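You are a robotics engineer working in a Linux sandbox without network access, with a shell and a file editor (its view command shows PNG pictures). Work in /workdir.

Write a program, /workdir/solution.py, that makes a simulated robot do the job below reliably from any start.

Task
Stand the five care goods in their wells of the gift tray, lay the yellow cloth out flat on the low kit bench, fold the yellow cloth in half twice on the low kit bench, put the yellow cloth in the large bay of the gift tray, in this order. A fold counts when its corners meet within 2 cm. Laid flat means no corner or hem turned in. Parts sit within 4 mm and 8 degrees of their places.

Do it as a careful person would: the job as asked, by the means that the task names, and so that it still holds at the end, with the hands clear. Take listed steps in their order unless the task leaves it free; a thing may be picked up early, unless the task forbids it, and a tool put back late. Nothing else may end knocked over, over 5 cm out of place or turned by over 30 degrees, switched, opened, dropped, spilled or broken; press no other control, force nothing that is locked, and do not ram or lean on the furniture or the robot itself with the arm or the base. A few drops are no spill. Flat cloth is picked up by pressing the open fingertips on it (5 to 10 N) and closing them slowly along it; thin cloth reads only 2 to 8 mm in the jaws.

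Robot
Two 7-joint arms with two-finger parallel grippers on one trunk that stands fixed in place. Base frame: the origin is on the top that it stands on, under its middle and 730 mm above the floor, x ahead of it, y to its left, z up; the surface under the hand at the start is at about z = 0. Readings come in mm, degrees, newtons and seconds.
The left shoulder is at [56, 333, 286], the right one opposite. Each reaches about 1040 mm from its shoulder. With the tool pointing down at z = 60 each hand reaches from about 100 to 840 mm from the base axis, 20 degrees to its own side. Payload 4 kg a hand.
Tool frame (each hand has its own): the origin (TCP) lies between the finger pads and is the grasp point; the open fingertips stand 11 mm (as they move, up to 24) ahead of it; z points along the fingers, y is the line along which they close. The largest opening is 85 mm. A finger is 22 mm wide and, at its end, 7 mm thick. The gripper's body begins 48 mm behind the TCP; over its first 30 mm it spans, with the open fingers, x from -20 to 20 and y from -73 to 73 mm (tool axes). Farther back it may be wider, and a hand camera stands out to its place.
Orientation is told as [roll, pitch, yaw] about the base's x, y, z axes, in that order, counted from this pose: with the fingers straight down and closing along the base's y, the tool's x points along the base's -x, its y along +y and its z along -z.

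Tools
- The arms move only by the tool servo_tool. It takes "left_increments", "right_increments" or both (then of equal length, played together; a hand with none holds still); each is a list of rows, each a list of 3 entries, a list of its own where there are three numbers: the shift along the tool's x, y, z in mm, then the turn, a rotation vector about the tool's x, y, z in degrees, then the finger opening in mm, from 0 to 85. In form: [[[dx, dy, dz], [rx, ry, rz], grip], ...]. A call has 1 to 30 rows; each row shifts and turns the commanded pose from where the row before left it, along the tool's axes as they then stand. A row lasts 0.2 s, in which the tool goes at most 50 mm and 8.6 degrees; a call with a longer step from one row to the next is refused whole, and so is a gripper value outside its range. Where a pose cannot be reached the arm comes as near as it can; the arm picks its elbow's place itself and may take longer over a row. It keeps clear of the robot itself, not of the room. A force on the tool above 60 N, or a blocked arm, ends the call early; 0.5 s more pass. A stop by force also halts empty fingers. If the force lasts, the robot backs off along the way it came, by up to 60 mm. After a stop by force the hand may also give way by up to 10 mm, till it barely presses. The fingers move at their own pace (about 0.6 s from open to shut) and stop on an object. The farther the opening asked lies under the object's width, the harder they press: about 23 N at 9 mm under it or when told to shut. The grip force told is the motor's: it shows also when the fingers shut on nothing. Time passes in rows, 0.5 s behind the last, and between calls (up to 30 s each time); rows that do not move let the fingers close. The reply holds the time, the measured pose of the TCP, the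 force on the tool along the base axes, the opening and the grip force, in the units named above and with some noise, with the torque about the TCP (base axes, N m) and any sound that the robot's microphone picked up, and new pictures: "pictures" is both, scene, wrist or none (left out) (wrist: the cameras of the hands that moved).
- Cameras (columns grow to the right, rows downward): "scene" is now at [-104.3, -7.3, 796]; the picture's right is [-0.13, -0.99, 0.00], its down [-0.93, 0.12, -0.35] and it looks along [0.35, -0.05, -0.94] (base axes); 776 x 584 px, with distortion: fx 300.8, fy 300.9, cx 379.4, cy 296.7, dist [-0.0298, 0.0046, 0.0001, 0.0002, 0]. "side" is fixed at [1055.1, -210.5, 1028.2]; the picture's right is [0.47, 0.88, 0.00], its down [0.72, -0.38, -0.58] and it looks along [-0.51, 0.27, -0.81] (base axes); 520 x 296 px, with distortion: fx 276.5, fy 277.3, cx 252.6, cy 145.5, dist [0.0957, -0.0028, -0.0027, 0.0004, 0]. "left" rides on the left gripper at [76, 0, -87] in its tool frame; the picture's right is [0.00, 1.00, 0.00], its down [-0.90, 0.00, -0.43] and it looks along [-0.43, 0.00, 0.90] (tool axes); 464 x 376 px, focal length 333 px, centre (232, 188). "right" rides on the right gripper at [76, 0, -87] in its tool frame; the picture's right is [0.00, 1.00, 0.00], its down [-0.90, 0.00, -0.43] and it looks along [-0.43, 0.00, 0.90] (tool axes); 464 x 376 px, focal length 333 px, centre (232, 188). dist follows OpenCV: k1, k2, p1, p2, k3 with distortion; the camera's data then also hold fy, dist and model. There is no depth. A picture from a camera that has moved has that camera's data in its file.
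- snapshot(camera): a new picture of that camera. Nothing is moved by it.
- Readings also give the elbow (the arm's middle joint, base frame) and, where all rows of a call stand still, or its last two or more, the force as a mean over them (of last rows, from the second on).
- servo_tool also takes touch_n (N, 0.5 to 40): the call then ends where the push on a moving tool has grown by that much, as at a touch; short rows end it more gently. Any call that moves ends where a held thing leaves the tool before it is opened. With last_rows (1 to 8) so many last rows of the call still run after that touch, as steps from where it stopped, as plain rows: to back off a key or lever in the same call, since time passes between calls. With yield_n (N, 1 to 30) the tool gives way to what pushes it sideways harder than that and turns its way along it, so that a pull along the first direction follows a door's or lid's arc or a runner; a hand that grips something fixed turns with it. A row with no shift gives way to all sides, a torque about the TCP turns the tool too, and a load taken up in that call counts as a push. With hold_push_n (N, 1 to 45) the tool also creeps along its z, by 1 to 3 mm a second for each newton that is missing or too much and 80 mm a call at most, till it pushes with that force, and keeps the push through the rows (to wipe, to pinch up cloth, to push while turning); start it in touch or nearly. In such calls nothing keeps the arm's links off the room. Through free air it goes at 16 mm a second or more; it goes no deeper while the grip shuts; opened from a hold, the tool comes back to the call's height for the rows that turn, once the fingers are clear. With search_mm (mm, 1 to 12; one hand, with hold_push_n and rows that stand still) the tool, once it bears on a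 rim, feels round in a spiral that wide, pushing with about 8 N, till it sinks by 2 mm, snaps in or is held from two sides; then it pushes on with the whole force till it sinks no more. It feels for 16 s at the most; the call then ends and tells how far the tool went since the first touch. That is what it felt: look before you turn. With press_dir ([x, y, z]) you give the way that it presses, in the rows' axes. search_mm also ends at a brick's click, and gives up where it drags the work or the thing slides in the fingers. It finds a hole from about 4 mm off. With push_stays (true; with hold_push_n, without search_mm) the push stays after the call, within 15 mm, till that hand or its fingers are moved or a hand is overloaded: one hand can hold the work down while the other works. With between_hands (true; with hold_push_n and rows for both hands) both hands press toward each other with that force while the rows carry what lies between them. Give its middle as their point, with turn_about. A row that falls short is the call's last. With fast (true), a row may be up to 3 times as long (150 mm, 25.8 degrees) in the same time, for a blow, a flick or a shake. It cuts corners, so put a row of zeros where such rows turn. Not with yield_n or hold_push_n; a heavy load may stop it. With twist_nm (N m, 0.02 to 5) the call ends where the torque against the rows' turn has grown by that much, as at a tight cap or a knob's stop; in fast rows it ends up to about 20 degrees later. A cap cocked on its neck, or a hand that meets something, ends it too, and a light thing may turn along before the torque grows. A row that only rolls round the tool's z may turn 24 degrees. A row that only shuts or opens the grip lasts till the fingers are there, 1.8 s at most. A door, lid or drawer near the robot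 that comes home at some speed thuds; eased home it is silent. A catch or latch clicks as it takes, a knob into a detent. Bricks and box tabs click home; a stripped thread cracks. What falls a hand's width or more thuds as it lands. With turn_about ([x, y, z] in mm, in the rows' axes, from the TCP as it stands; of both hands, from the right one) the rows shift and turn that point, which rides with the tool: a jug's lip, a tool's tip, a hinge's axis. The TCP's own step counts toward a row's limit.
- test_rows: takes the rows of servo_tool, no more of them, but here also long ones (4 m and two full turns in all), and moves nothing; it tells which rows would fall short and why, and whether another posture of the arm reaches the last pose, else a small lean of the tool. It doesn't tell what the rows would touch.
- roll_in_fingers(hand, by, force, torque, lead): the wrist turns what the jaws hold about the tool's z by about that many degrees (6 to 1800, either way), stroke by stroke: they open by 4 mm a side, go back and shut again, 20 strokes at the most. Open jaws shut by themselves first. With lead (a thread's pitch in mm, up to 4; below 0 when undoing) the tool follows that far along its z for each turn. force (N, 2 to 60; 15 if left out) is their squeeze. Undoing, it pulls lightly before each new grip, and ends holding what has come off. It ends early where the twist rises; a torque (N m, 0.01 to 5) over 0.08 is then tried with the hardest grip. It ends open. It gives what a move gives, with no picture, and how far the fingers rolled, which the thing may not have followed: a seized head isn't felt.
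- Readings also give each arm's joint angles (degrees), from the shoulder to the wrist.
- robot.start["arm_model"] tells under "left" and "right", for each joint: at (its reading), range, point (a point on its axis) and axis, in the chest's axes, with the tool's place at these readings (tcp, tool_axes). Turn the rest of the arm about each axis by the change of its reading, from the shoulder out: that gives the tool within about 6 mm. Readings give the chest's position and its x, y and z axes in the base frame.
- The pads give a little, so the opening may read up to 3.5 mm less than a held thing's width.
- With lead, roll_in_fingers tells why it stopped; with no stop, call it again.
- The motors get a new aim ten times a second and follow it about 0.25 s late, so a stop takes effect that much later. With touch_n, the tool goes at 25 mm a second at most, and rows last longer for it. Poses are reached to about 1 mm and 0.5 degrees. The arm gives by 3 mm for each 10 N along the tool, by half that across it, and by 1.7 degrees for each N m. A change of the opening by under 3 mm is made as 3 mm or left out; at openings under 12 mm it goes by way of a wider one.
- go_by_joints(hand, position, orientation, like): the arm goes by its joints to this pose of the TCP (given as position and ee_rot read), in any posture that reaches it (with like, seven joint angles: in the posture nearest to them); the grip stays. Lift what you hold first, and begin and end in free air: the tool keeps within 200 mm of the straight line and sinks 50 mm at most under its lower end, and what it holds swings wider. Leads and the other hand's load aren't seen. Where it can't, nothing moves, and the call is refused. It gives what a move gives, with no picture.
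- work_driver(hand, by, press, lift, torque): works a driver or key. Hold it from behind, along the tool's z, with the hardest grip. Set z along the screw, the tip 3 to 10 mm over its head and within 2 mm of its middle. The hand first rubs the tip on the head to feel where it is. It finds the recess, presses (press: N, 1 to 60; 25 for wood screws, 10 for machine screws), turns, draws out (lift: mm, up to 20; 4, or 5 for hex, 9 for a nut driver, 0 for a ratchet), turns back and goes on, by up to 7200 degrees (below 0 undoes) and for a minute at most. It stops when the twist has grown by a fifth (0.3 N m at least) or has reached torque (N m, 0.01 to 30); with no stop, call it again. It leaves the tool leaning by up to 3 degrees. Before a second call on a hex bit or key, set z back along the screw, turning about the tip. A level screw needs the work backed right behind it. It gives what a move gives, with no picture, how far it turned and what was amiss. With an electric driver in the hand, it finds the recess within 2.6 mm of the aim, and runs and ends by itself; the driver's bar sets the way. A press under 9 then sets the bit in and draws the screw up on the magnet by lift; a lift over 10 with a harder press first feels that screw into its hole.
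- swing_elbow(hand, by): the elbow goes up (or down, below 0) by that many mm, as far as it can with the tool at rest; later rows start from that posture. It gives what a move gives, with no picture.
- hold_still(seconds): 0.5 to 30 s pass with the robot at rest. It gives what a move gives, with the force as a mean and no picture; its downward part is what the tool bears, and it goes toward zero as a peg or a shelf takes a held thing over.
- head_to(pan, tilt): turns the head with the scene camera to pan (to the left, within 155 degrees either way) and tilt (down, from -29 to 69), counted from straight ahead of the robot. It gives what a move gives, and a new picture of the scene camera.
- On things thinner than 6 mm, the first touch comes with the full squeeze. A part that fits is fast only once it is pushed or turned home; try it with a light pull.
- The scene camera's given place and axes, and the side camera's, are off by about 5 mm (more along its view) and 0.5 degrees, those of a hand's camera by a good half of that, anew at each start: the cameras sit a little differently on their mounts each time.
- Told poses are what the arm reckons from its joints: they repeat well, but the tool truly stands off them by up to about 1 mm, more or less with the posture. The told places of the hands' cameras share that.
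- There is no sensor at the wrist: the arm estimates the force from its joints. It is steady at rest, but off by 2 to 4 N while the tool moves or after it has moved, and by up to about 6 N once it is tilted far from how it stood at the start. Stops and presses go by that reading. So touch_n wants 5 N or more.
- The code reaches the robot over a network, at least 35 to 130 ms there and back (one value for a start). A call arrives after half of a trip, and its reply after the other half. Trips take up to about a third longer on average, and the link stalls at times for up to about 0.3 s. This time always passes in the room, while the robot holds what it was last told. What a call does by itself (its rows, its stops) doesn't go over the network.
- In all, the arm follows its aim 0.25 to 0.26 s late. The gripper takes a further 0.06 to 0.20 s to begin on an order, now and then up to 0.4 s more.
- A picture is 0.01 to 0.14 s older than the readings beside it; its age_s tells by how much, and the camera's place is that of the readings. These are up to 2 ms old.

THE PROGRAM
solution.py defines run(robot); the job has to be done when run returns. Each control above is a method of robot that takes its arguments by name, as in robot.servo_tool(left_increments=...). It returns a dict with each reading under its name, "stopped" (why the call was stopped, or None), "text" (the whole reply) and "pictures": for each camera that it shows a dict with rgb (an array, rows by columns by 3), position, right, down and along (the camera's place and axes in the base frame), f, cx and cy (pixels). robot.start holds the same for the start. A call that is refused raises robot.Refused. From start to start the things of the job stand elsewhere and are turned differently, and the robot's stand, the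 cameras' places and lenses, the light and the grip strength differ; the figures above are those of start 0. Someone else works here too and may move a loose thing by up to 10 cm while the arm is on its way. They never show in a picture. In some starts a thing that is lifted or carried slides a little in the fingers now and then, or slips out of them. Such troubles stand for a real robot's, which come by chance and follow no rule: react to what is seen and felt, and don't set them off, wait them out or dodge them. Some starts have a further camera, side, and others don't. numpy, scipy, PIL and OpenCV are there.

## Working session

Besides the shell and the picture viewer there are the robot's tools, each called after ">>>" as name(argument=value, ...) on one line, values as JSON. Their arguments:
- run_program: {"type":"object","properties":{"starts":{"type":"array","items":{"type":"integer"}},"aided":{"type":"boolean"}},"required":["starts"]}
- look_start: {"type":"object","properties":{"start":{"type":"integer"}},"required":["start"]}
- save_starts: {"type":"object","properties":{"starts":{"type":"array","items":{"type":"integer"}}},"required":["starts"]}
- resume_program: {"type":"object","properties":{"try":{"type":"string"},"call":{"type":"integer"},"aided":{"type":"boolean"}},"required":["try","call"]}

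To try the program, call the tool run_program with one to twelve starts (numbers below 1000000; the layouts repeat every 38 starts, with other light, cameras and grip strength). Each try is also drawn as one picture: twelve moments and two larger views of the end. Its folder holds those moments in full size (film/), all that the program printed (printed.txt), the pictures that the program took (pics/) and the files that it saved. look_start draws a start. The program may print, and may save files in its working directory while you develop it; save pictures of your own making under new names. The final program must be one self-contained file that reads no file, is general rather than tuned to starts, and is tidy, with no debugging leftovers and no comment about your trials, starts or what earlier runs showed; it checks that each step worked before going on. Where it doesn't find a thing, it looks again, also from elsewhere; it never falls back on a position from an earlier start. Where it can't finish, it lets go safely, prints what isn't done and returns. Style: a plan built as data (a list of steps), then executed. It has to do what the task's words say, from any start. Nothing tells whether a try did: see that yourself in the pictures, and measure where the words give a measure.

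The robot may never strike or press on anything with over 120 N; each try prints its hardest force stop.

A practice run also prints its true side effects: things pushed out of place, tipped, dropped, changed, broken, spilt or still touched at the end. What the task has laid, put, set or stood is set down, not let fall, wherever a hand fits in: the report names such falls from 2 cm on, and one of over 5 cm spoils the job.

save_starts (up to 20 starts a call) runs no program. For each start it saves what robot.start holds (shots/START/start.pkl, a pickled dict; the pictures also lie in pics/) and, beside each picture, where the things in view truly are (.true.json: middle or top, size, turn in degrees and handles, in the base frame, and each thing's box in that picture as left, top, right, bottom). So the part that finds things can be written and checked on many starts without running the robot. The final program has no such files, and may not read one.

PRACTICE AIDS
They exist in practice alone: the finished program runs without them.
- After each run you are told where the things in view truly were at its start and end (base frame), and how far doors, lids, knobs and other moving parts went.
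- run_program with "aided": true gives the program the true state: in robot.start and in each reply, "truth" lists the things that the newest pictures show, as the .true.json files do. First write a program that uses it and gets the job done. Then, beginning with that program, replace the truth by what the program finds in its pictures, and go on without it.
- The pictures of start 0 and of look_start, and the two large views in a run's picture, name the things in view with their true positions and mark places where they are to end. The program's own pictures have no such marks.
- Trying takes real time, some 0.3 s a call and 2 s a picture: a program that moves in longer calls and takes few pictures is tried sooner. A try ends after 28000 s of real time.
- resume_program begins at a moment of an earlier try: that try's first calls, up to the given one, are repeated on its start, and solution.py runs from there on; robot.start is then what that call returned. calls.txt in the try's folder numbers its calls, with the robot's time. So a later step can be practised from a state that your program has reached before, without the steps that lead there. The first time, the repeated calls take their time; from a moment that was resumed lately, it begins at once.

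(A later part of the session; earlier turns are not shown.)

```bash
cd /workdir; sed -n 1,420p dev/cloth.py
```

```text
# ---------------------------------------------------------------- handling the cloth

# xy is where the fingers meet. If anchored, the finger that lies toward `across` stays where it was set down.
Pinch = namedtuple('Pinch', 'xy across width anchored')
# length is what hangs under the fingers; gap is what the hands are drawn apart to, turning in line with each other.
# grip is how the cloth is taken: 'pinch' for the top layer, 'gather' for two layers, 'nip' for a raised edge.
Hold = namedtuple('Hold', 'pinches forward length gap lean splay grip tilt', defaults=(None, 0, 0, 'pinch', 0))
# Where cloth is laid: its middle, the height there, the headings allowed, how far it is dragged, what it is lifted over.
Spot = namedtuple('Spot', 'centre floor angles drags over lean', defaults=(0, None, (150, 100, 60), 0, 0))
Stance = namedtuple('Stance', 'centre angle gap z lean twist', defaults=(0,))
Plan = namedtuple('Plan', 'carry pinches pick lift lay')
SIGN = {'left': 1, 'right': -1}
SKIM = 4.5
BOTH_HANDS = np.array([395.0, -45.0, 0.0])


def leaning(toward, angle):
    """The turn that moves the hand's body toward a direction."""
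    return turn(angle * at(left_of(toward), 0))


def hem_pinch(tip, side, width, inset):
    along = tip.sides[side]
    return Pinch(tip.point + (width + 9) * along + inset * (1, -1)[side] * left_of(along), heading(along), width, True)


def blend(a, b, count):
    return [Stance(*(u + (v - u) * (k + 1) / count for u, v in zip(a, b))) for k in range(count)]


class Carry:
    """One or two hands that hold the cloth, as a pair; a stance's angle is the heading from the right to the left one."""

    def __init__(self, yaws, twists, forward, splay):
        self.hands, self.yaws, self.twists, self.forward, self.splay = list(yaws), yaws, twists, forward, splay

    def pose(self, hand, stance):
        out = SIGN[hand] * way(stance.angle)
        yaw = stance.angle + self.yaws[hand] + (stance.twist - 1) * self.twists[hand]
        R = leaning(way(stance.angle + self.forward), stance.lean) @ leaning(out, self.splay) @ rpy(0, 0, yaw)
        return at(stance.centre + out * stance.gap / 2, stance.z) - tip_length(0) * R[:, 2], R

    def paths(self, stances):
        return {hand: [self.pose(hand, stance) for stance in stances] for hand in self.hands}


class Handler:
    """Looks at the cloth, draws it along the bench, picks it up and lays it down."""

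    def __init__(self, arms, bench):
        self.arms, self.bench = arms, bench
        self.where = bench.heap.p[:2] if bench.heap else None
        bench.heap, self.misses = None, 0
        grid = Chart(BOTH_HANDS[:2], 120, 0, 5).points.reshape(-1, 3)
        self.centre = grid[(np.minimum(self.room(grid), 230) - 0.6 * np.linalg.norm(grid - BOTH_HANDS, axis=1)).argmax(), :2]

    def room(self, points):
        """How far points on the bench lie from its edges, the things on it and the robot's own feet."""
        feet = [np.linalg.norm(points[:, :2] - foot[:2], axis=1) - 110 for foot in (*self.arms.shoulder.values(), np.zeros(2))]
        return np.min([self.bench.top.inset(points), *feet] + [solid.distance(points) for solid in self.bench.solids()], 0)

    def ground(self, xy):
        """The height of what lies under a place."""
        levels = np.arange(0, 100, 1.0)
        filled = np.min([solid.distance(np.array([at(xy, z) for z in levels])) for solid in self.bench.solids()], 0) < 0.5
        return levels[filled].max(initial=0)

    def park(self, hand):
        arms = self.arms
        p, home = arms.pose(hand)[0], (arms.shoulder[hand] + [280, SIGN[hand] * 240, -60], rpy(0, 0, 180 + 30 * SIGN[hand]))
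        if np.linalg.norm(p - home[0]) > 20:
            arms.go({hand: [(at(p, max(p[2], 135)),), (*home, 85)]})
        if np.linalg.norm(arms.pose(hand)[0] - home[0]) > 40:
            log('PARK by joints')
            arms.go_by_joints(hand, *home)
        arms.straighten(hand)

    def glance(self, pan):
        """Where the head camera sees the cloth, or None."""
        self.arms.now = self.arms.robot.head_to(pan=pan, tilt=62)
        self.bench.note_heap([View(self.arms.now['pictures']['scene'])], self.bench.top.p, 720)
        heap, self.bench.heap = self.bench.heap, None
        return heap and heap.p[:2]

    def see(self, distance=420, floor=0):
        """Finds the cloth and takes its outline."""
        self.park('right')
        for pan in (0, 0, 25, -25, 50):
            where = self.glance(pan) if self.where is None else self.where
            if where is None:
                continue
            log('  SEE', where)
            sheet = Sheet(self.bench.look(at(where, floor), distance, 15, (-115, 0, 115)), where, floor)
            keep(self.arms, self.bench, sheet, where)
            self.where = sheet.middle if sheet.share > 0.04 else None
            if self.where is not None and np.linalg.norm(sheet.middle - where) < (90 if sheet.whole else 30):
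                log('SHEET', int(100 * sheet.share), sheet.middle, oc(self.arms))
                return sheet
        return None

    def route(self, carry, pick, angle, hold, spot, drag):
        """The stances that lift the cloth till it hangs, and those that then lay it down by drawing it forward."""
        forward, length = way(angle + carry.forward), hold.length
        start, gap = spot.centre - forward * (length / 2 + drag + 15 * bool(hold.gap)), hold.gap or pick.gap * (1.005 if hold.grip == 'gather' else 1.015)
        low = pick._replace(z=45 if hold.gap else min(length + 25, 280), lean=pick.lean * (hold.grip != 'nip'))
        profile = ((0, length + 35, 0), (5, length + 10, 0), (0.6 * drag + 15, length - 24, 0.1),
                   (length + drag - 40, 30, 0.8), (length + drag, 6 + 0.25 * hold.lean, 1))
        lay = [Stance(start + s * forward, angle, gap, spot.floor + z, spot.lean + (hold.lean - spot.lean) * share) for s, z, share in profile]
        high = lay[0]._replace(centre=start if spot.over or not gap else spot.centre, gap=gap - 15 * bool(hold.gap), z=length + 35 + spot.over)
        lift = blend(low, high, 2 + int(abs(angle - pick.angle) / 20) + 2 * bool(spot.over))
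        if spot.over:
            lift = [stance._replace(z=min(2 * stance.z - low.z, high.z)) for stance in lift]
        return [low] + lift, lay

    def margin(self, carry, stances, hold, spot):
        """How much room the arms and the laid cloth have on a route; below 0 it can't be taken."""
        arms, paths, worst = self.arms, carry.paths(stances), 30
        for hand, poses in paths.items():
            rolls = np.unwrap([arms.posture(hand, *pose).roll for pose in poses], period=360)
            worst = min(worst, 162 - np.abs(rolls).max(), *(arms.ease(hand, *pose, passing=True) for pose in poses))
            if worst < 0:
                return worst
            worst = min(worst, 20 + clearance(hand_balls(16 if hold.grip == 'nip' else 40, 0), poses, self.bench.solids()).min() * 5)
        if len(paths) == 2:
            worst = min(worst, *(3 * arms.apart(*poses) for poses in zip(paths['left'], paths['right'])))
        end, forward = stances[-1], way(stances[-1].angle + carry.forward)
        cloth = [at(end.centre - back * forward + side * (end.gap / 2 + 30) * way(end.angle), 0)
                 for back in np.linspace(-20, hold.length + 30, 5) for side in (-1, 0, 1)]
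        if spot.floor:
            return min(worst, *(np.linalg.norm(stance.centre - arms.shoulder['left'][:2]) / 2 - 57 for stance in stances))
        return min(worst, self.room(np.array(cloth)).min() / 2 + 3)

    def plan(self, hold, spot):
        """Chooses the hands, how they are turned and which way the cloth is laid: (worth, Plan or None)."""
        best, pair = (0, None), len(hold.pinches) == 2
        orders = [dict(zip(order, hold.pinches)) for order in itertools.permutations(HANDS, len(hold.pinches))]
        for pinches in orders:
            places = np.array([pinches[hand].xy for hand in HANDS if hand in pinches])
            angle = 90 + wrap(heading(places[0] - places[-1]) - 90) if pair else hold.forward
            if pair and abs(angle - 90) > 115:
                continue
            pick = Stance(places.mean(0), angle, np.linalg.norm(places[0] - places[-1]), self.ground(places[0]) + 0.2 * hold.tilt, hold.tilt, 1)
            twists = {h: wrap(p.across - angle - 180 * (h == 'left')) * bool(hold.gap) for h, p in pinches.items()}
            forwards = (90, -90) if hold.forward is None else (math.copysign(90, wrap(hold.forward - angle)) * pair,)
            ends = (spot.angles or range(0, 181, 15)) if pair else [a + k for a in spot.angles or range(0, 360, 15) for k in (-360, 0, 360) if abs(a + k - angle) < 270]
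            for forward, *flips in itertools.product(forwards, *[(90, -90)] * len(pinches)):
                carry = Carry({h: p.across + flip - angle for (h, p), flip in zip(pinches.items(), flips)}, twists, forward, hold.splay)
                if any(self.arms.ease(hand, *carry.pose(hand, pick)) < 0 for hand in pinches):
                    continue
                for end, drag in itertools.product(sorted(ends, key=lambda end: abs(end - angle)), spot.drags):
                    bias = (1 if 'left' in pinches else 0.5) / (1 + abs(end - angle) / 200) * drag
                    if 10 * bias > best[0]:
                        lift, lay = self.route(carry, pick, end, hold, spot, drag)
                        worth = bias * min(self.margin(carry, [pick] + lift + lay, hold, spot), 10)
                        best = (worth, Plan(carry, pinches, pick, lift, lay)) if worth > best[0] else best
        log('  plan', best[0], best[1] and [list(best[1][1]), round(best[1][2].angle), round(best[1][4][0].angle), best[1][0].forward, round(np.linalg.norm(best[1][4][0].centre-best[1][4][-1].centre)-hold.length)])
        return best

    def touch(self, hands):
        self.arms.go({h: [(at(self.arms.pose(h)[0], 10),)] for h in hands}, step=4, touch_n=6)

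    def slide_fingers(self, widths, anchors, force):
        """Slides the pressing fingertips to new openings; an anchor is the side of the finger that keeps its place."""
        rows = {}
        for hand, width in widths.items():
            before = self.arms.grip[hand]
            steps = [before] + [before + (width - before) * share for share in (0, 0.3, 0.6, 1, 1)]
            rows[hand] = [[[0, anchors[hand] * (a - b) / 2, tip_length(a) - tip_length(b)], [0, 0, 0], b] for a, b in zip(steps, steps[1:])]
        self.arms.play(rows, hold_push_n=force)

    def take(self, plan, anchors, hold, top):
        """Takes hold of the cloth, coming down from the height top, and lifts it a little; true if the grip is sound."""
        arms, (carry, pinches, pick) = self.arms, plan[:3]

        def over(hand, z):
            p, R = carry.pose(hand, pick)
            return p - z * R[:, 2] - anchors[hand] * pinches[hand].width / 2 * R[:, 1] * [1, 1, -1], R, pinches[hand].width
        for hand in HANDS:
            if hand not in pinches:
                self.park(hand)
                continue
            p, R, width = over(hand, top + 65)
            here = arms.pose(hand)[0]
            aside = at(-way(pick.angle) * max(0, 220 - pick.gap), 0) * (hand == 'right' and len(pinches) == 2)
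            arms.go({hand: [(at(here, max(here[2], 135)),), (p + aside, R, width), (p,)]})
        for z in (top + 4, top):
            arms.go({h: [over(h, z), (None,)] for h in pinches}, step=25)
        if hold.grip == 'gather':
            loose, closed = pinches
            self.gather(plan, closed, 15, 2)
            arms.go({closed: [carry.pose(closed, pick._replace(z=SKIM + 15, gap=pick.gap - 2))]}, step=10)
            self.gather(plan, loose, PART, GRAZE)
            if WATCH: stage(arms, 'shut', 'wrist', pinches)
            if not 2.3 < arms.width(loose) < 7:
                return False
        else:
            self.touch(pinches)
            self.nip(plan) if hold.grip == 'nip' else self.slide_fingers(dict.fromkeys(pinches, 0), anchors, 8)
        arms.go(carry.paths([pick._replace(z=pick.z + 45)]), step=15)
        if WATCH: stage(arms, 'z40', 'wrist', pinches)
        return self.holding(pinches, 2.2 - 0.3 * self.misses if hold.grip == 'nip' else 0.5)

    def gather(self, plan, hand, part, over):
        """Pushes two layers up into a tent, then shuts on it without pressing, so that the lower one isn't held back."""
        arms = self.arms
        self.touch([hand])
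        z0 = arms.pose(hand)[0][2]  #DBG
        self.slide_fingers({hand: part}, {hand: 0}, 9)
        if WATCH and hand == plan.carry.hands[0]: stage(arms, 'pressed', 'wrist', plan.pinches)
        grazing = raised(arms.pose(hand), over)
        zs = [arms.pose(hand)[0][2] - z0]  #DBG
        for by in (4, 0):
            arms.go({hand: [raised(grazing, by)]})
            zs.append(arms.pose(hand)[0][2] - grazing[0][2])  #DBG
        log('  graze', z0, np.array(zs), arms.width(hand))
        if WATCH and hand == plan.carry.hands[0]: stage(arms, 'part', 'wrist', plan.pinches)
        arms.go({hand: [(None, None, w) for w in np.linspace(part, 0, 2 + part // 7)] + [(None,)]})

    def nip(self, plan):
        """Shuts leaning fingers on a raised edge; the lower one skims the bench, the upper one comes straight down."""
        arms, hand = self.arms, plan.carry.hands[0]
        arms.go({hand: [raised(arms.pose(hand), 2.5)]})
        (p, R), width = arms.pose(hand), arms.grip[hand]
        step = R[:, 1] * [1, 1, -1] * np.sign(R[2, 1])
        arms.go({hand: [(p + step * (width - max(w, 4)) / 2 - UP, R, w) for w in np.linspace(width, 0, 7)] + [(None,)]})

    def holding(self, hands, thickness=0.5):
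        return all(self.arms.width(hand) > thickness for hand in hands)

    def let_go(self, plan, anchors, pressing, lifted=True, pulls=None):
        """Opens the fingers, either smoothing the pinched ridge out or just over the cloth, and draws the hands back."""
        arms, hands = self.arms, plan.carry.hands
        if pressing:
            if not lifted:
                arms.go(plan.carry.paths([plan.pick._replace(z=plan.pick.z + SKIM)]), step=10)
            self.touch(hands)
            self.slide_fingers({h: plan.pinches[h].width + 4 for h in hands}, anchors, 6)
            if pulls:
                arms.go({h: [(None,), (arms.pose(h)[0] + pulls[h],)] for h in hands}, step=5, hold_push_n=6)
        else:
            arms.go({h: [(None,) if lifted else raised(plan.carry.pose(h, plan.pick), 4), (None, None, 26), (None,)] for h in hands}, step=15)
        end = plan.lay[-1] if lifted else plan.pick
        arms.go({h: [backed(arms.pose(h), 20), (at(arms.pose(h)[0], 100), plan.carry.pose(h, end._replace(lean=end.lean / 3))[1])] for h in hands}, step=25)
        if len(hands) == 2:
            (p, _), (q, _) = map(arms.pose, HANDS)
            arms.go({'right': [(q + unit(q - p) * max(0, 230 - np.linalg.norm(q - p)),)]})

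    def relay(self, hold, spot, plan, top=14):
        """Picks the cloth up, lets it hang and lays it down; true if it stayed in the fingers."""
        arms, (carry, pinches, pick, lift, lay) = self.arms, plan
        anchors = {h: p.anchored * np.sign(carry.pose(h, pick)[1][:2, 1] @ way(p.across)) for h, p in pinches.items()}
        log(' HOLD', 1, [np.round(p.xy).tolist() for p in hold.pinches]); log('  plan', list(pinches), round(pick.angle), round(lay[0].angle), carry.forward)
        if not self.take(plan, anchors, hold, top):
            show(arms, '  MISSED', pinches)
            self.misses += 1
            self.let_go(plan, anchors, hold.grip != 'nip', False)
            return False
        self.misses = 0
        arms.go(carry.paths(lift), step=25)
        if hold.gap and self.holding(pinches):
            arms.go(carry.paths([lift[-1]._replace(gap=hold.gap)]), step=2.5, touch_n=7)
            lay = [stance._replace(gap=np.linalg.norm(arms.pose('left')[0] - arms.pose('right')[0])) for stance in lay]
            # The corners dangle under the outer fingers; landing inward sweeps them out.
            lay[-1:] = [lay[-1]._replace(z=21)] * 2 + [lay[-1]._replace(z=z, gap=lay[-1].gap - slack) for z, slack in ((16, 4), (11, 12), (5, 20))]
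        show(arms, '  up', pinches)
        if WATCH: stage(arms, 'up', 'wrist', pinches)
        for _ in range(3):
            if not arms.go(carry.paths(lay[:1] * 3 + lay[1:]), step=25):
                break
        show(arms, '  laid', pinches)
        if WATCH: stage(arms, 'laid', 'wrist', pinches)
        held = self.holding(pinches)
        pulls = {h: at(28 * way(lay[0].angle + carry.forward) + 10 * SIGN[h] * way(lay[0].angle), 0) for h in pinches if hold.gap}
        self.let_go(plan, anchors, not hold.lean and not spot.floor, pulls=pulls)
        self.where = spot.centre
        return held

    def tow_path(self, sheet, xy):
        """A curve along which a point of the cloth draws the rest after it to the free middle of the bench."""
        t = np.linspace(0, 1, 13)[:, None, None]
        vias = Chart((xy + self.centre) / 2, 320, 0, 40).points[..., :2].reshape(-1, 2)
        ends = self.centre + 165 * circle(18)
        paths = (1 - t) ** 2 * xy + 2 * t * (1 - t) * np.repeat(vias, len(ends), 0) + t ** 2 * np.tile(ends, (len(vias), 1))
        trail = [np.tile(sheet.middle, (paths.shape[1], 1))]
        for points in paths[1:]:
            lag = np.linalg.norm(points - trail[-1], axis=1, keepdims=True)
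            trail.append(points + (trail[-1] - points) * np.minimum(1, max(150, np.linalg.norm(xy - sheet.middle)) / lag))
        lead = paths - trail
        lags, angles = np.linalg.norm(lead, axis=-1), np.degrees(np.unwrap(np.arctan2(lead[..., 1], lead[..., 0]), axis=0))
        hand, cloth = (self.room(np.pad(np.reshape(p, (-1, 2)), ((0, 0), (0, 1)))).reshape(lags.shape) for p in (paths, trail))
        length = np.linalg.norm(np.diff(paths, axis=0), axis=-1).sum(0)
        worth = (np.minimum(cloth, 190).mean(0) - 0.7 * np.linalg.norm(trail[-1] - self.centre, axis=1) - 0.15 * np.abs(length - 620)
                 - 400 * np.maximum(0.85 - lags.min(0) / lags[0], 0) - 5 * np.maximum(70 - hand[2:].min(0), 0))
        for k in np.argsort(-worth)[:400:4]:
            yield paths[:, k], angles[:, k]

    def tow(self, tip, paths):
        """Presses on a corner and draws it along the first of the paths that an arm can follow."""
        arms, outward = self.arms, heading(-sum(tip.sides))
        for (points, angles), hand, flip in itertools.product(paths, HANDS, (0, 180)):
            yaws = outward + flip + angles - angles[0] + np.linspace(0, 1, len(angles)) * wrap(angles[0] - outward)
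            poses = [(at(xy, 25), rpy(0, 0, yaw)) for xy, yaw in zip(points, yaws)]
            if (min(arms.ease(hand, *pose) for pose in poses) > 1 and clearance(hand_balls(22, 22), poses, self.bench.solids()).min() > 0
                    and np.abs(np.diff([arms.posture(hand, *pose).roll for pose in poses])).max() < 180):
                break
        else:
            return False
        log(' HOLD', 1, np.round(points[::3]).tolist()); log('  plan tow', hand, angles[[0, -1]])
        self.park(HANDS[hand == 'left'])
        here = arms.pose(hand)[0]
        arms.go({hand: [(at(here, max(here[2], 135)),), (at(points[0], 110), poses[0][1], 22), (at(points[0], 42),), (None,)]})
        self.touch([hand])
        arms.go({hand: [(at(p, arms.pose(hand)[0][2]), R) for p, R in poses[:1] + poses]}, step=16, angle=6, hold_push_n=7)
        show(arms, '  towed', [hand])
        arms.go({hand: [raised(arms.pose(hand), 15), raised(arms.pose(hand), 90)]}, step=25)
        self.where = points[-1] - 150 * way(angles[-1])
        return True

    def strokes(self, lines, width, floor=0):
        """For lines (start, way, length), the hands to draw along them and their poses at both ends; None if out of reach."""
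        arms, options = self.arms, []

        def stroke(hand, line, flip):
            start, along, length = line
            away = start - arms.shoulder[hand][:2]
            lean = np.interp(np.linalg.norm(away), (150, 280), (28, 0))
            R = leaning(unit(away), lean) @ rpy(0, 0, heading(away) + 2 * flip if lean else heading(along) + flip + 90)
            return [(at(start + far * along, floor + 14 + 0.1 * lean) - tip_length(width) * R[:, 2], R) for far in (0, length)]
        for hands, *flips in itertools.product(itertools.permutations(HANDS, len(lines)), *[range(0, 360, 90)] * len(lines)):
            strokes = dict(zip(hands, map(stroke, hands, lines, flips)))
            room = min(clearance(hand_balls(width, width), [raised(pose, -9) for pose in poses], self.bench.solids()).min() for poses in strokes.values())
            apart = arms.apart(*(strokes[h][0] for h in HANDS)) / 2 if len(hands) == 2 else 99
            ease = min(*(arms.ease(h, *pose) for h in hands for pose in strokes[h]), apart, 10 * room)
            options.append((min(ease, 10 - 3 * bool(flips[0] % 180)) + ease / 100, strokes))
        ease, strokes = max(options, key=lambda option: option[0])
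        log(' HOLD', 1, np.round([l[0] for l in lines]).tolist()); log('  plan wipe', ease)
        return strokes if ease > 1 else None

    def wipe(self, lines, width=0, floor=0, held=False):
        """Presses and draws the hands along their lines; if held, the second holds the cloth fast and the first only grazes it."""
        arms, strokes = self.arms, self.strokes(lines, width, floor)
        if not strokes:
            return False
        for hand in sorted(HANDS, key=strokes.__contains__):
            if hand not in strokes:
                self.park(hand)
                continue
            here, (p, R) = arms.pose(hand)[0], strokes[hand][0]
            arms.go({hand: [(at(here, max(here[2], 135)),), (at(p, 135), R, width), (p + 12 * UP,)]})
        arms.go({h: poses[:1] for h, poses in strokes.items()}, step=12)
        shifts = {h: poses[1][0] - poses[0][0] for h, poses in strokes.items()}
        if held:
            hand, holder = strokes
            self.press(holder, 18, push_stays=True)
            self.press(hand, 6)
            p = arms.pose(hand)[0] + 2.6 * UP
            arms.go({hand: [(p,), (None,), (p + shifts[hand],)]}, step=4)
            show(arms, '  grazed', strokes)
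            arms.go({hand: [(None,)] * 18}, hold_push_n=7)
        else:
            self.touch(strokes)
            arms.go({h: [(None,), (None,), (arms.pose(h)[0] + shifts[h],)] + [(None,)] * 15 * bool(floor) for h in strokes}, step=3, hold_push_n=7)
        show(arms, '  wiped', strokes)
        arms.go({h: [raised(arms.pose(h), 9), (None, None, 22), raised(arms.pose(h), 20), raised(arms.pose(h), 110)] for h in strokes}, step=25)
        return True

    def press(self, hand, force, **options):
        self.touch([hand])
        self.arms.go({hand: [(None,)] * 5}, hold_push_n=force, **options)


def middles_of(corners):
    return (corners + np.roll(corners, 1, 0)) / 2


class Folder(Handler):
    """Lays the cloth flat, folds it and puts it in the tray."""
    CREASE = 165

    def __init__(self, arms, bench):
        super().__init__(arms, bench)
        self.sheet = self.short = self.crease = self.spine = self.loose = None
        self.setbacks, self.turns, self.chance = -1, 0, np.random.default_rng(1)

    def lift_and_lay(self, hold, top, over=0):
        """Hangs the cloth from a hold and lays it in the middle of the bench; false if no arm can."""
        spot = Spot(self.centre, drags=(60,), over=over)
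        plan = self.plan(hold, spot)[1]
        if plan:
            self.relay(hold, spot, plan, top)
        return bool(plan)

    def hang(self, a, b):
        """Hangs the cloth from two pinches at its edge and draws that taut, so that what is tucked in drops out."""
        gap = max(SIDE - 2 * a.width - 7, np.linalg.norm(a.xy - b.xy))
        return self.lift_and_lay(Hold((a, b), heading(-left_of(b.xy - a.xy)), SIDE - 25, gap), 22)

    def peel(self, xy, outward):
        """Hangs the cloth from one place of its top layer."""
        tilt = np.interp(np.linalg.norm(xy - self.arms.shoulder['left'][:2]), (150, 250), (20, 0))
        away = heading(xy - self.arms.shoulder['left'][:2]) if tilt else heading(outward)
        return self.lift_and_lay(Hold((Pinch(xy, away + 90, 36, False),), away, 1.25 * SIDE, tilt=tilt), 40, 15)

    def draw_out(self, sheet, tip):
        return self.tow(tip, self.tow_path(sheet, tip.inner(27)))

    def iron(self, sheet, corner):
        """Holds the cloth down with one hand and strokes a corner out with the other."""
        out, reach = unit(corner - sheet.middle), min(2 * sheet.blunt(corner) + 25, 110)
        return any(self.wipe([(corner - reach * out, out, reach - 7), (corner - (reach + far) * out, -out, 0)], held=True) for far in (170, 220, 270))

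    def square(self, sheet, allowed):
        """Pulls the shorter diagonal of a skewed cloth out; false if it needs none or can't be reached."""
        a, b = min(sheet.corners[::2], sheet.corners[1::2], key=lambda ends: np.linalg.norm(ends[0] - ends[1]))
        lack = math.sqrt(2) * SIDE - np.linalg.norm(a - b)
        log('  lack', lack)
        self.short = unit(b - a) if self.short is None else self.short
        out = unit(b - a)
```

```bash
cd /workdir; sed -n 420,601p dev/cloth.py; cat dev/sheet.py
```

```text
        out = unit(b - a)
        return lack > allowed and self.wipe([(b - 30 * out, out, lack / 2 + 2), (a + 30 * out, -out, lack / 2 + 2)], 22)

    def moves(self, sheet, stalled, tows):
        """What may open the cloth further: (merit, place, action)."""
        doubled = sheet.share < 0.6 and (stalled or self.loose is not None)
        grasp = ((38, 8), (36, 5), (42, 11))[stalled % 3] if doubled else ((44, 13), (50, 15), (48, 14))[stalled % 3]
        cloth, count = sheet.chart.points[sheet.mask > 0][:, :2], len(sheet.ring)
        pairs = list(itertools.permutations(sheet.tips, 2))
        pairs += [(tip, sheet.partner(tip, sign * far))[::sign] for tip in sheet.tips for sign in (1, -1) for far in (205, 235)]
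        for a, b in pairs:
            chord = b.point - a.point
            between = [tip for tip in sheet.tips if 0 < (tip.index - a.index) % count < (b.index - a.index) % count]
            chance = ((0.13 + a.worth ** 2) * (0.13 + b.worth ** 2) * np.prod([1 - tip.worth for tip in between])
                      * np.interp(np.mean((cloth - a.point) @ left_of(chord) < 0), (0.1, 0.45), (1, 0.1))
                      * np.interp(np.linalg.norm(chord), (150, 170, SIDE + 10, SIDE + 30), (0, 1, 1, 0.15)))
            pinches = hem_pinch(a, 0, *grasp), hem_pinch(b, 1, *grasp)
            astray = max(sheet.outside(pinch.xy + k * pinch.width / 2 * way(pinch.across)) for pinch in pinches for k in (-1, 1))
            chance *= np.interp(astray, (-2, 6), (1, 0))
            if chance > 0.008:
                log('   pair', a.point, b.point, round(100 * chance))
                yield 1.6 * chance, (a.point + b.point) / 2, functools.partial(self.hang, *pinches)
        for tip in sheet.tips:
            yield 0.01 + (0.04 + 0.6 * tip.worth) * (tows and sheet.share < 0.55), tip.point, functools.partial(self.draw_out, sheet, tip)
            merit = (0.012 + 0.01 * tip.worth) * (100 if stalled % 6 == 5 and sheet.share < 0.85 else 1)
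            yield merit, tip.point, functools.partial(self.peel, tip.inner(24), -sum(tip.sides))
        yield 0.001, sheet.middle, functools.partial(self.peel, sheet.middle, sheet.middle)

    def open_further(self, sheet, stalled, tows, tried):
        """Makes the most promising move that is in reach; places just tried count less, the folded cloth's open side more."""
        moves = []
        for merit, place, action in self.moves(sheet, stalled, tows):
            merit *= 0.3 ** sum(np.linalg.norm(place - old) < 25 for old in tried[-3:]) * self.chance.uniform(1, 1 + 0.5 * (stalled > 1))
            moves.append((merit if self.loose is None else merit * 10 ** (unit(place - sheet.middle) @ self.loose), place, action))
        self.short = self.loose = None
        for merit, place, action in sorted(moves, key=lambda move: -move[0]):
            log('  try', action.func.__name__, round(100 * merit))
            if action():
                tried.append(place)
                return

    def mend(self, sheet, mended):
        """Strokes the worst corner out, or turns the cloth over if that was tried in vain; false if neither may help."""
        corner = max(sheet.corners, key=lambda corner: sheet.blunt(corner) + 0.8 * sheet.flaw(corner))
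        before = [blunt for place, blunt in mended if np.linalg.norm(place - corner) < 40]
        mended.append((corner, sheet.blunt(corner)))
        if not before or (len(before) < 3 and sheet.blunt(corner) < before[-1] - 3):
            log('  try iron', len(before))
            return self.iron(sheet, corner)
        if 14 < sheet.blunt(corner) < 32 and self.turns < 1 + self.setbacks + (len(before) > 1):
            log('  try turn_over')
            self.turns += 1
            mended.clear()
            return self.turn_over(sheet, corner)
        return False

    def lay_flat(self):
        self.setbacks += 1
        best, stalled, stretches, tried, mended = 0, 0, 0, [], []
        self.short = None
        for count in range(ROUNDS):
            sheet = self.sheet = self.see()
            if not sheet:
                return False
            best, stalled = (sheet.share, 0) if sheet.share > best + 0.02 else (max(sheet.share, best - 0.03), stalled + 1)
            flaw, misfit = max(map(sheet.flaw, sheet.corners)), sheet.misfit(SIDE - 8, SIDE - 8)
            log(' misfit', np.array(misfit), np.array(list(map(sheet.flaw, sheet.corners))), stalled)
            spread = sheet.share > 0.885
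            if spread and misfit[0] < 16 + stalled and max(misfit[1:]) < 14 and flaw < 15 + 2 * stalled:
                if self.square(sheet, 9 + 6 * stretches):
                    stretches += 1
                    continue
                spread = self.first_fold(sheet) and self.bench.top.inset(np.pad(sheet.corners, ((0, 0), (0, 1)))).min() > 0
                if spread and flaw < 11 + 1.5 * stalled and misfit[1] < 7 + min(stalled + len(mended), 5):
                    return True
            if not (spread and self.mend(sheet, mended)):
                self.open_further(sheet, stalled, count < 2 and not self.setbacks, tried)
                stretches, mended = 0, []
        return False

    def halvings(self, sheet, offset=0):
        """The four holds on or ahead of a middle line of the flat cloth; the part that lies forward ends underneath."""
        middles = middles_of(sheet.corners)
        for a, b in zip(middles, np.roll(middles, 2, 0)):
            line = unit(b - a)
            pinches = tuple(Pinch(p + offset * left_of(line), heading(line) + 90, 40, False) for p in (a + 14 * line, b - 14 * line))
            yield Hold(pinches, heading(line) + 90, SIDE / 2 - 10 + abs(offset), lean=25)

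    def turn_over(self, sheet, corner):
        """Lays the cloth down doubled, with most of it upside down, so that the next hang brings a corner's underside up."""
        spot = Spot(self.centre)
        options = [(*self.plan(hold, spot), hold) for hold in self.halvings(sheet, -SIDE / 4) if (corner - sheet.middle) @ way(hold.forward) < 0]
        _, plan, hold = max(options, key=lambda option: option[0])
        if plan:
            self.relay(hold, spot, plan)
            self.short, self.loose = None, -way(plan.lay[0].angle + plan.carry.forward)
        return bool(plan)

    def first_fold(self, sheet):
        """The hold, spot and plan for folding the flat cloth so that the right hand gets its loose edge, or None."""
        options, spot = [], Spot(self.centre, angles=[self.CREASE])
        for hold in self.halvings(sheet):
            worth, plan = self.plan(hold, spot)
            if plan:
                suits = self.short @ way(plan.pick.angle) * (self.short @ way(plan.pick.angle + plan.carry.forward)) < 0
                options.append((worth * (4 if suits else 1) * (10 if plan.carry.forward < 0 else 1), hold, spot, plan))
        return max(options, key=lambda option: option[0])[1:] if options else None

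    def folded(self, length, floor=0):
        """Looks at the cloth; true if its layers lie on each other as a rectangle of this length and half its side."""
        self.sheet = self.see(200 + length / 2, floor)
        if self.sheet: log(' misfit', np.array(self.sheet.misfit(length, SIDE / 2)), np.array(list(map(self.sheet.flaw, self.sheet.corners))))
        slack = self.setbacks + 4 * (length == SIDE)
        return bool(self.sheet) and all(np.less(self.sheet.misfit(length, SIDE / 2), np.array([11, 16, 13]) + slack))

    def fold_once(self):
        hold, spot, plan = self.first_fold(self.sheet)
        self.crease = way(plan.lay[0].angle + plan.carry.forward)
        self.loose = -self.crease
        self.relay(hold, spot, plan)
        return self.folded(SIDE)

    def fold_again(self):
        """Takes the halved cloth across its middle, with the hands back to back, and lays it down doubled."""
        for inset in INSETS:
            corners, middles = self.sheet.corners, middles_of(self.sheet.corners)
            k = (middles @ self.crease).argmin()
            loose, crease, line = middles[k], middles[k - 2], unit(middles[k - 2] - middles[k])
            # Layers that have slid along each other lengthen the loose edge; the pinch follows the upper one.
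            slid = np.clip(0.4 * (np.linalg.norm(corners[k] - corners[k - 1]) - SIDE + 3), 0, 2)
            pinches = tuple(Pinch(p, heading(line) + 90, 46, False) for p in (loose + inset * line - slid * left_of(line), crease - 7 * line))
            hold, spot = Hold(pinches, None, SIDE / 2 - 14, lean=25, splay=3, grip='gather'), Spot(self.centre)
            plan = self.plan(hold, spot)[1]
            if not plan:
                break
            if self.relay(hold, spot, plan, 24):
                self.spine = way(plan.lay[0].angle + plan.carry.forward)
                self.loose = unit(-self.spine - np.sign(line @ way(plan.pick.angle)) * way(plan.lay[0].angle))
                return self.folded(SIDE / 2)
            if inset == INSETS[-1]:
                break
            sheet = self.see(350)
            if not sheet or sheet.share < 0.4:
                break
            self.wipe([(sheet.middle + 115 * out, out, 3 + max(0, 0.49 - sheet.share) * SIDE) for out in (left_of(line), -left_of(line))], 22)
            if not self.folded(SIDE):
                break
            log('STEP fold_again retry'); log('STEP fold_once True')
        return False

    def pack(self):
        """Takes the packet by the middle of its raised spine and draws it over the rim into the bay."""
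        for _ in range(3):
            p, R = self.bench.tray
            corners = Sheet(self.sheet.views, self.sheet.middle, 11).corners
            middles = middles_of(corners)
            k = (middles @ self.spine).argmax()
            inward = left_of(unit(corners[k] - corners[k - 1]))
            hold = Hold((Pinch(middles[k] + 17 * inward, heading(inward), 30, True),), heading(-inward), SIDE / 2 - 12, lean=25, grip='nip', tilt=12)
            spot = Spot((p + R @ [-6, 35, 0])[:2], Tray.FLOOR, [heading(R[:, 0])], (62,), 80, 38)
            plan = self.plan(hold, spot)[1]
            if not plan:
                break
            if self.relay(hold, spot, plan, 10):
                self.loose = way(heading(self.loose) + heading(R[:, 0]) - heading(self.spine))
                return self.in_bay()
            if not self.folded(SIDE / 2):
                break
        return False

    def in_bay(self):
        """Pats the packet's loose corner down and checks that it lies folded within the bay."""
        neat = self.folded(SIDE / 2, Tray.FLOOR)
        if self.sheet and self.sheet.share < 0.28:
            corner = self.sheet.corners[(self.sheet.corners @ self.loose).argmax()]
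            out = unit(corner - self.sheet.middle)
            if self.wipe([(corner - 14 * out, out, 0)], floor=Tray.FLOOR + 3):
                neat = self.folded(SIDE / 2, Tray.FLOOR)
        if not neat:
            return False
        p, R = self.bench.tray
        return np.abs((self.sheet.corners - p[:2]) @ R[:2, :2] - [0, 35]).max() < 102


# ---------------------------------------------------------------- seeing the cloth

SIDE = 295.0


class Tip(namedtuple('Tip', 'index point sides worth')):
    """A point of the outline with the ways of its two sides; its worth is the chance that it is a bare, flat corner."""

    def inner(self, depth):
        return self.point + depth * unit(sum(self.sides))


def left_of(v):
    return np.array([-v[1], v[0]])


def fit_line(points):
    """A point on the line through these points, its direction (first to last) and their spread about it."""
    middle = points.mean(0)
    _, spread, axes = np.linalg.svd(points - middle, full_matrices=False)
    return middle, axes[0] * math.copysign(1, axes[0] @ (points[-1] - points[0])), spread[1] / math.sqrt(len(points))


def meeting(a, b):
    return a[0] + a[1] * ((b[0] - a[0]) @ left_of(b[1])) / (a[1] @ left_of(b[1]) + 1e-9)


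def relief(views, chart, levels):
    """For each point of the chart, the height at which the grain in the pictures agrees best."""
    grains, scores = [], []
    for view in views:
        grain = np.log(view.rgb[..., :2].sum(-1) + 8)
        grain = cv2.GaussianBlur(grain, (0, 0), 0.8) - cv2.GaussianBlur(grain, (0, 0), 3)
        grains.append(grain / np.sqrt(cv2.GaussianBlur(grain * grain, (0, 0), 3) + 0.004 ** 2) * view.clear)
    for z in levels:
        laid = []
        for view, grain in zip(views, grains):
            lens = np.column_stack([np.diag([*view.focal, 0])[:, :2], [*view.centre, 1]])
            plane = np.column_stack([[0, chart.step, 0], [chart.step, 0, 0], at(chart.origin, z) - view.eye])
            laid.append(cv2.warpPerspective(grain, lens @ view.axes @ plane, chart.points.shape[:2], flags=cv2.INTER_LINEAR | cv2.WARP_INVERSE_MAP))
        own = sum(grain * grain for grain in laid)
        scores.append(cv2.GaussianBlur(sum(laid) ** 2 - own, (0, 0), 3.5) / (cv2.GaussianBlur(own, (0, 0), 3.5) + 0.05))
    scores = np.array(scores)
    best = scores[1:-1].argmax(0) + 1
    a, b, c = (np.take_along_axis(scores, (best + k)[None], 0)[0] for k in (-1, 0, 1))
    return np.interp(best + np.clip(0.5 * (a - c) / np.minimum(a - 2 * b + c, -1e-6), -1, 1), np.arange(len(levels)), levels)


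def cloth_in(view):
    """The chance of cloth at each pixel, with the pale sheen on its ridges filled in."""
    chance = view.colour('cloth')
    disc = cv2.getStructuringElement(cv2.MORPH_ELLIPSE, (11, 11))
    closed = cv2.morphologyEx(((chance > 0.4) | (view.clear == 0)).astype(np.uint8), cv2.MORPH_CLOSE, disc)
    pale = (view.tint[..., 2] > 0.1) & (view.tint[..., 1] < 0.17)
    patches = cv2.findContours((closed | pale) * view.clear, cv2.RETR_EXTERNAL, cv2.CHAIN_APPROX_NONE)[0]
    return np.maximum(chance, cv2.erode(cv2.fillPoly(0 * closed, patches, 1), np.ones((5, 5))))


class Sheet:
    """The cloth as it lies: the outline that all the pictures agree on, anticlockwise, and the tips on it."""
    STEP = 2.0

    def __init__(self, views, middle, floor=0):
        self.views, self.floor, self.chart = views, floor, Chart(middle, 300, floor + 2, 1.25)
        yellow, shown = 1.0, False
        for view in views:
            uv = view.project(self.chart.points)
            yellow = np.minimum(yellow, np.where(view.shows(uv), sample(cloth_in(view), uv), 1))
            shown |= view.shows(uv)
        mask = cv2.morphologyEx(((yellow > 0.4) & shown).astype(np.uint8), cv2.MORPH_CLOSE, np.ones((3, 3)))
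        patch = largest_patch(mask)
        self.share = 0 if patch is None else cv2.contourArea(patch) * self.chart.step ** 2 / SIDE ** 2
        if self.share < 0.04:
            return
        self.mask = cv2.fillPoly(0 * mask, [patch], 1)
        self.middle = self.chart.points[self.mask > 0].mean(0)[:2]
        self.whole = bool(shown[cv2.dilate(self.mask, np.ones((9, 9))) > 0].all())
        ring = self.chart.place(patch)
        ring = ring[::-1] if cv2.contourArea(ring.astype(np.float32), True) < 0 else ring
        ring = sum(np.roll(ring, k, 0) for k in (-1, 0, 1)) / 3
        along = np.concatenate([[0], np.cumsum(np.linalg.norm(np.diff(ring, axis=0), axis=1))])
        self.ring = np.column_stack([np.interp(np.arange(0, along[-1], self.STEP), along, c) for c in ring.T])
        self.tips = sorted(self.find_tips(), key=lambda tip: -tip.worth)

    def stretch(self, index, start, end):
        """The outline from start to end millimetres on from one of its points."""
        steps = np.arange(0, abs(end - start) + 1, self.STEP) * math.copysign(1, end - start) + start
        return self.ring[(index + np.rint(steps / self.STEP).astype(int)) % len(self.ring)]

    def height(self):
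        """The height of each point of the chart over what the cloth lies on."""
        height = relief(self.views, self.chart, self.floor + np.arange(-6, 52, 1.5))
        beside = cv2.dilate(self.mask, np.ones((31, 31))) > cv2.dilate(self.mask, np.ones((13, 13)))
        return height - np.clip(np.median(height[beside]), self.floor - 3, self.floor + 3)

    def near(self, xy, radius):
        """The part of the chart that is cloth and lies within radius of a point."""
        return (np.linalg.norm(self.chart.points[..., :2] - xy, axis=-1) < radius) & (self.mask > 0)

    def partner(self, tip, far):
        """A stand-in for the next corner: it continues the edge as that runs so far along the outline from a tip."""
        middle, along, _ = fit_line(self.stretch(tip.index, 0.88 * far, 1.12 * far))
        return Tip((tip.index + int(far / self.STEP)) % len(self.ring), middle + 50 * along, [-along, -along], 0)

    def outside(self, xy):
        return -cv2.pointPolygonTest(self.ring.astype(np.float32), tuple(map(float, xy)), True)

    def find_tips(self):
        ahead, behind = (np.roll(self.ring, k, 0) - self.ring for k in (-8, 8))
        turned = np.degrees(np.arctan2(behind[:, 1] * ahead[:, 0] - behind[:, 0] * ahead[:, 1], (ahead * behind).sum(1))) % 360
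        for index in np.flatnonzero((turned < 140) & (turned <= np.min([np.roll(turned, k) for k in range(-7, 8)], 0))):
            lines = [fit_line(self.stretch(index, sign * 5, sign * 38)) for sign in (1, -1)]
            point = meeting(*lines)
            blunt = np.linalg.norm(self.stretch(index, -10, 10) - point, axis=1).min()
            point = point if blunt < 8 else self.ring[index]
            skew, rough = abs(angle_between(lines[0][1], lines[1][1]) - 88), max(lines[0][2], lines[1][2])
            low, high = np.median(self.height[self.near(point, 22)]), np.percentile(self.height[self.near(point, 45)], 75)
            doubt = 0.07 * skew + 0.7 * rough + 0.25 * max(low, 2) + 0.1 * max(high, 2) - 4.6
            log('   tip', point, round(skew), rough, low, high, round(100 / (1 + math.exp(doubt))))
            yield Tip(index, point, [line[1] for line in lines], 1 / (1 + math.exp(doubt)))

    def corners(self):
        """The corners, anticlockwise, of the four straight lines that fit the outline best."""
        box = cv2.boxPoints(cv2.minAreaRect(self.ring.astype(np.float32))).astype(float)
        box = box[::-1] if cv2.contourArea(box.astype(np.float32), True) < 0 else box
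        for _ in range(3):
            sides = [(a, unit(b - a), np.linalg.norm(b - a)) for a, b in zip(box, np.roll(box, -1, 0))]
            nearest = np.argmin([np.abs((self.ring - a) @ left_of(along)) for a, along, _ in sides], 0)
            lines = []
            for k, (a, along, length) in enumerate(sides):
                points = self.ring[(nearest == k) & (np.abs((self.ring - a) @ along - length / 2) < 0.42 * length)]
                lines.append(fit_line(points) if len(points) > 5 else (a, along))
            box = np.array([meeting(lines[k - 1], lines[k]) for k in range(4)])
        return box

    def flaw(self, corner):
        """How high the cloth stands near a corner."""
        near = self.near(corner, 60) & (cv2.erode(self.mask, np.ones((5, 5))) > 0)
        return np.percentile(self.height[near], 90) if near.any() else 99

    def blunt(self, corner):
        """How far the outline falls short of a corner."""
        return np.linalg.norm(self.ring - corner, axis=1).min()

    def misfit(self, length, width):
        """How far the outline is from a rectangle of this size, in millimetres."""
        sides = np.linalg.norm(self.corners - np.roll(self.corners, -1, 0), axis=1)
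        sizes = min(np.abs(sides - np.tile(size, 2)).max() for size in ((length, width), (width, length)))
        missing = max(map(self.blunt, self.corners))
        quad = self.corners.astype(np.float32)
        astray = max(abs(cv2.pointPolygonTest(quad, tuple(point), True)) for point in self.ring[::3])
        return sizes, missing, astray
```

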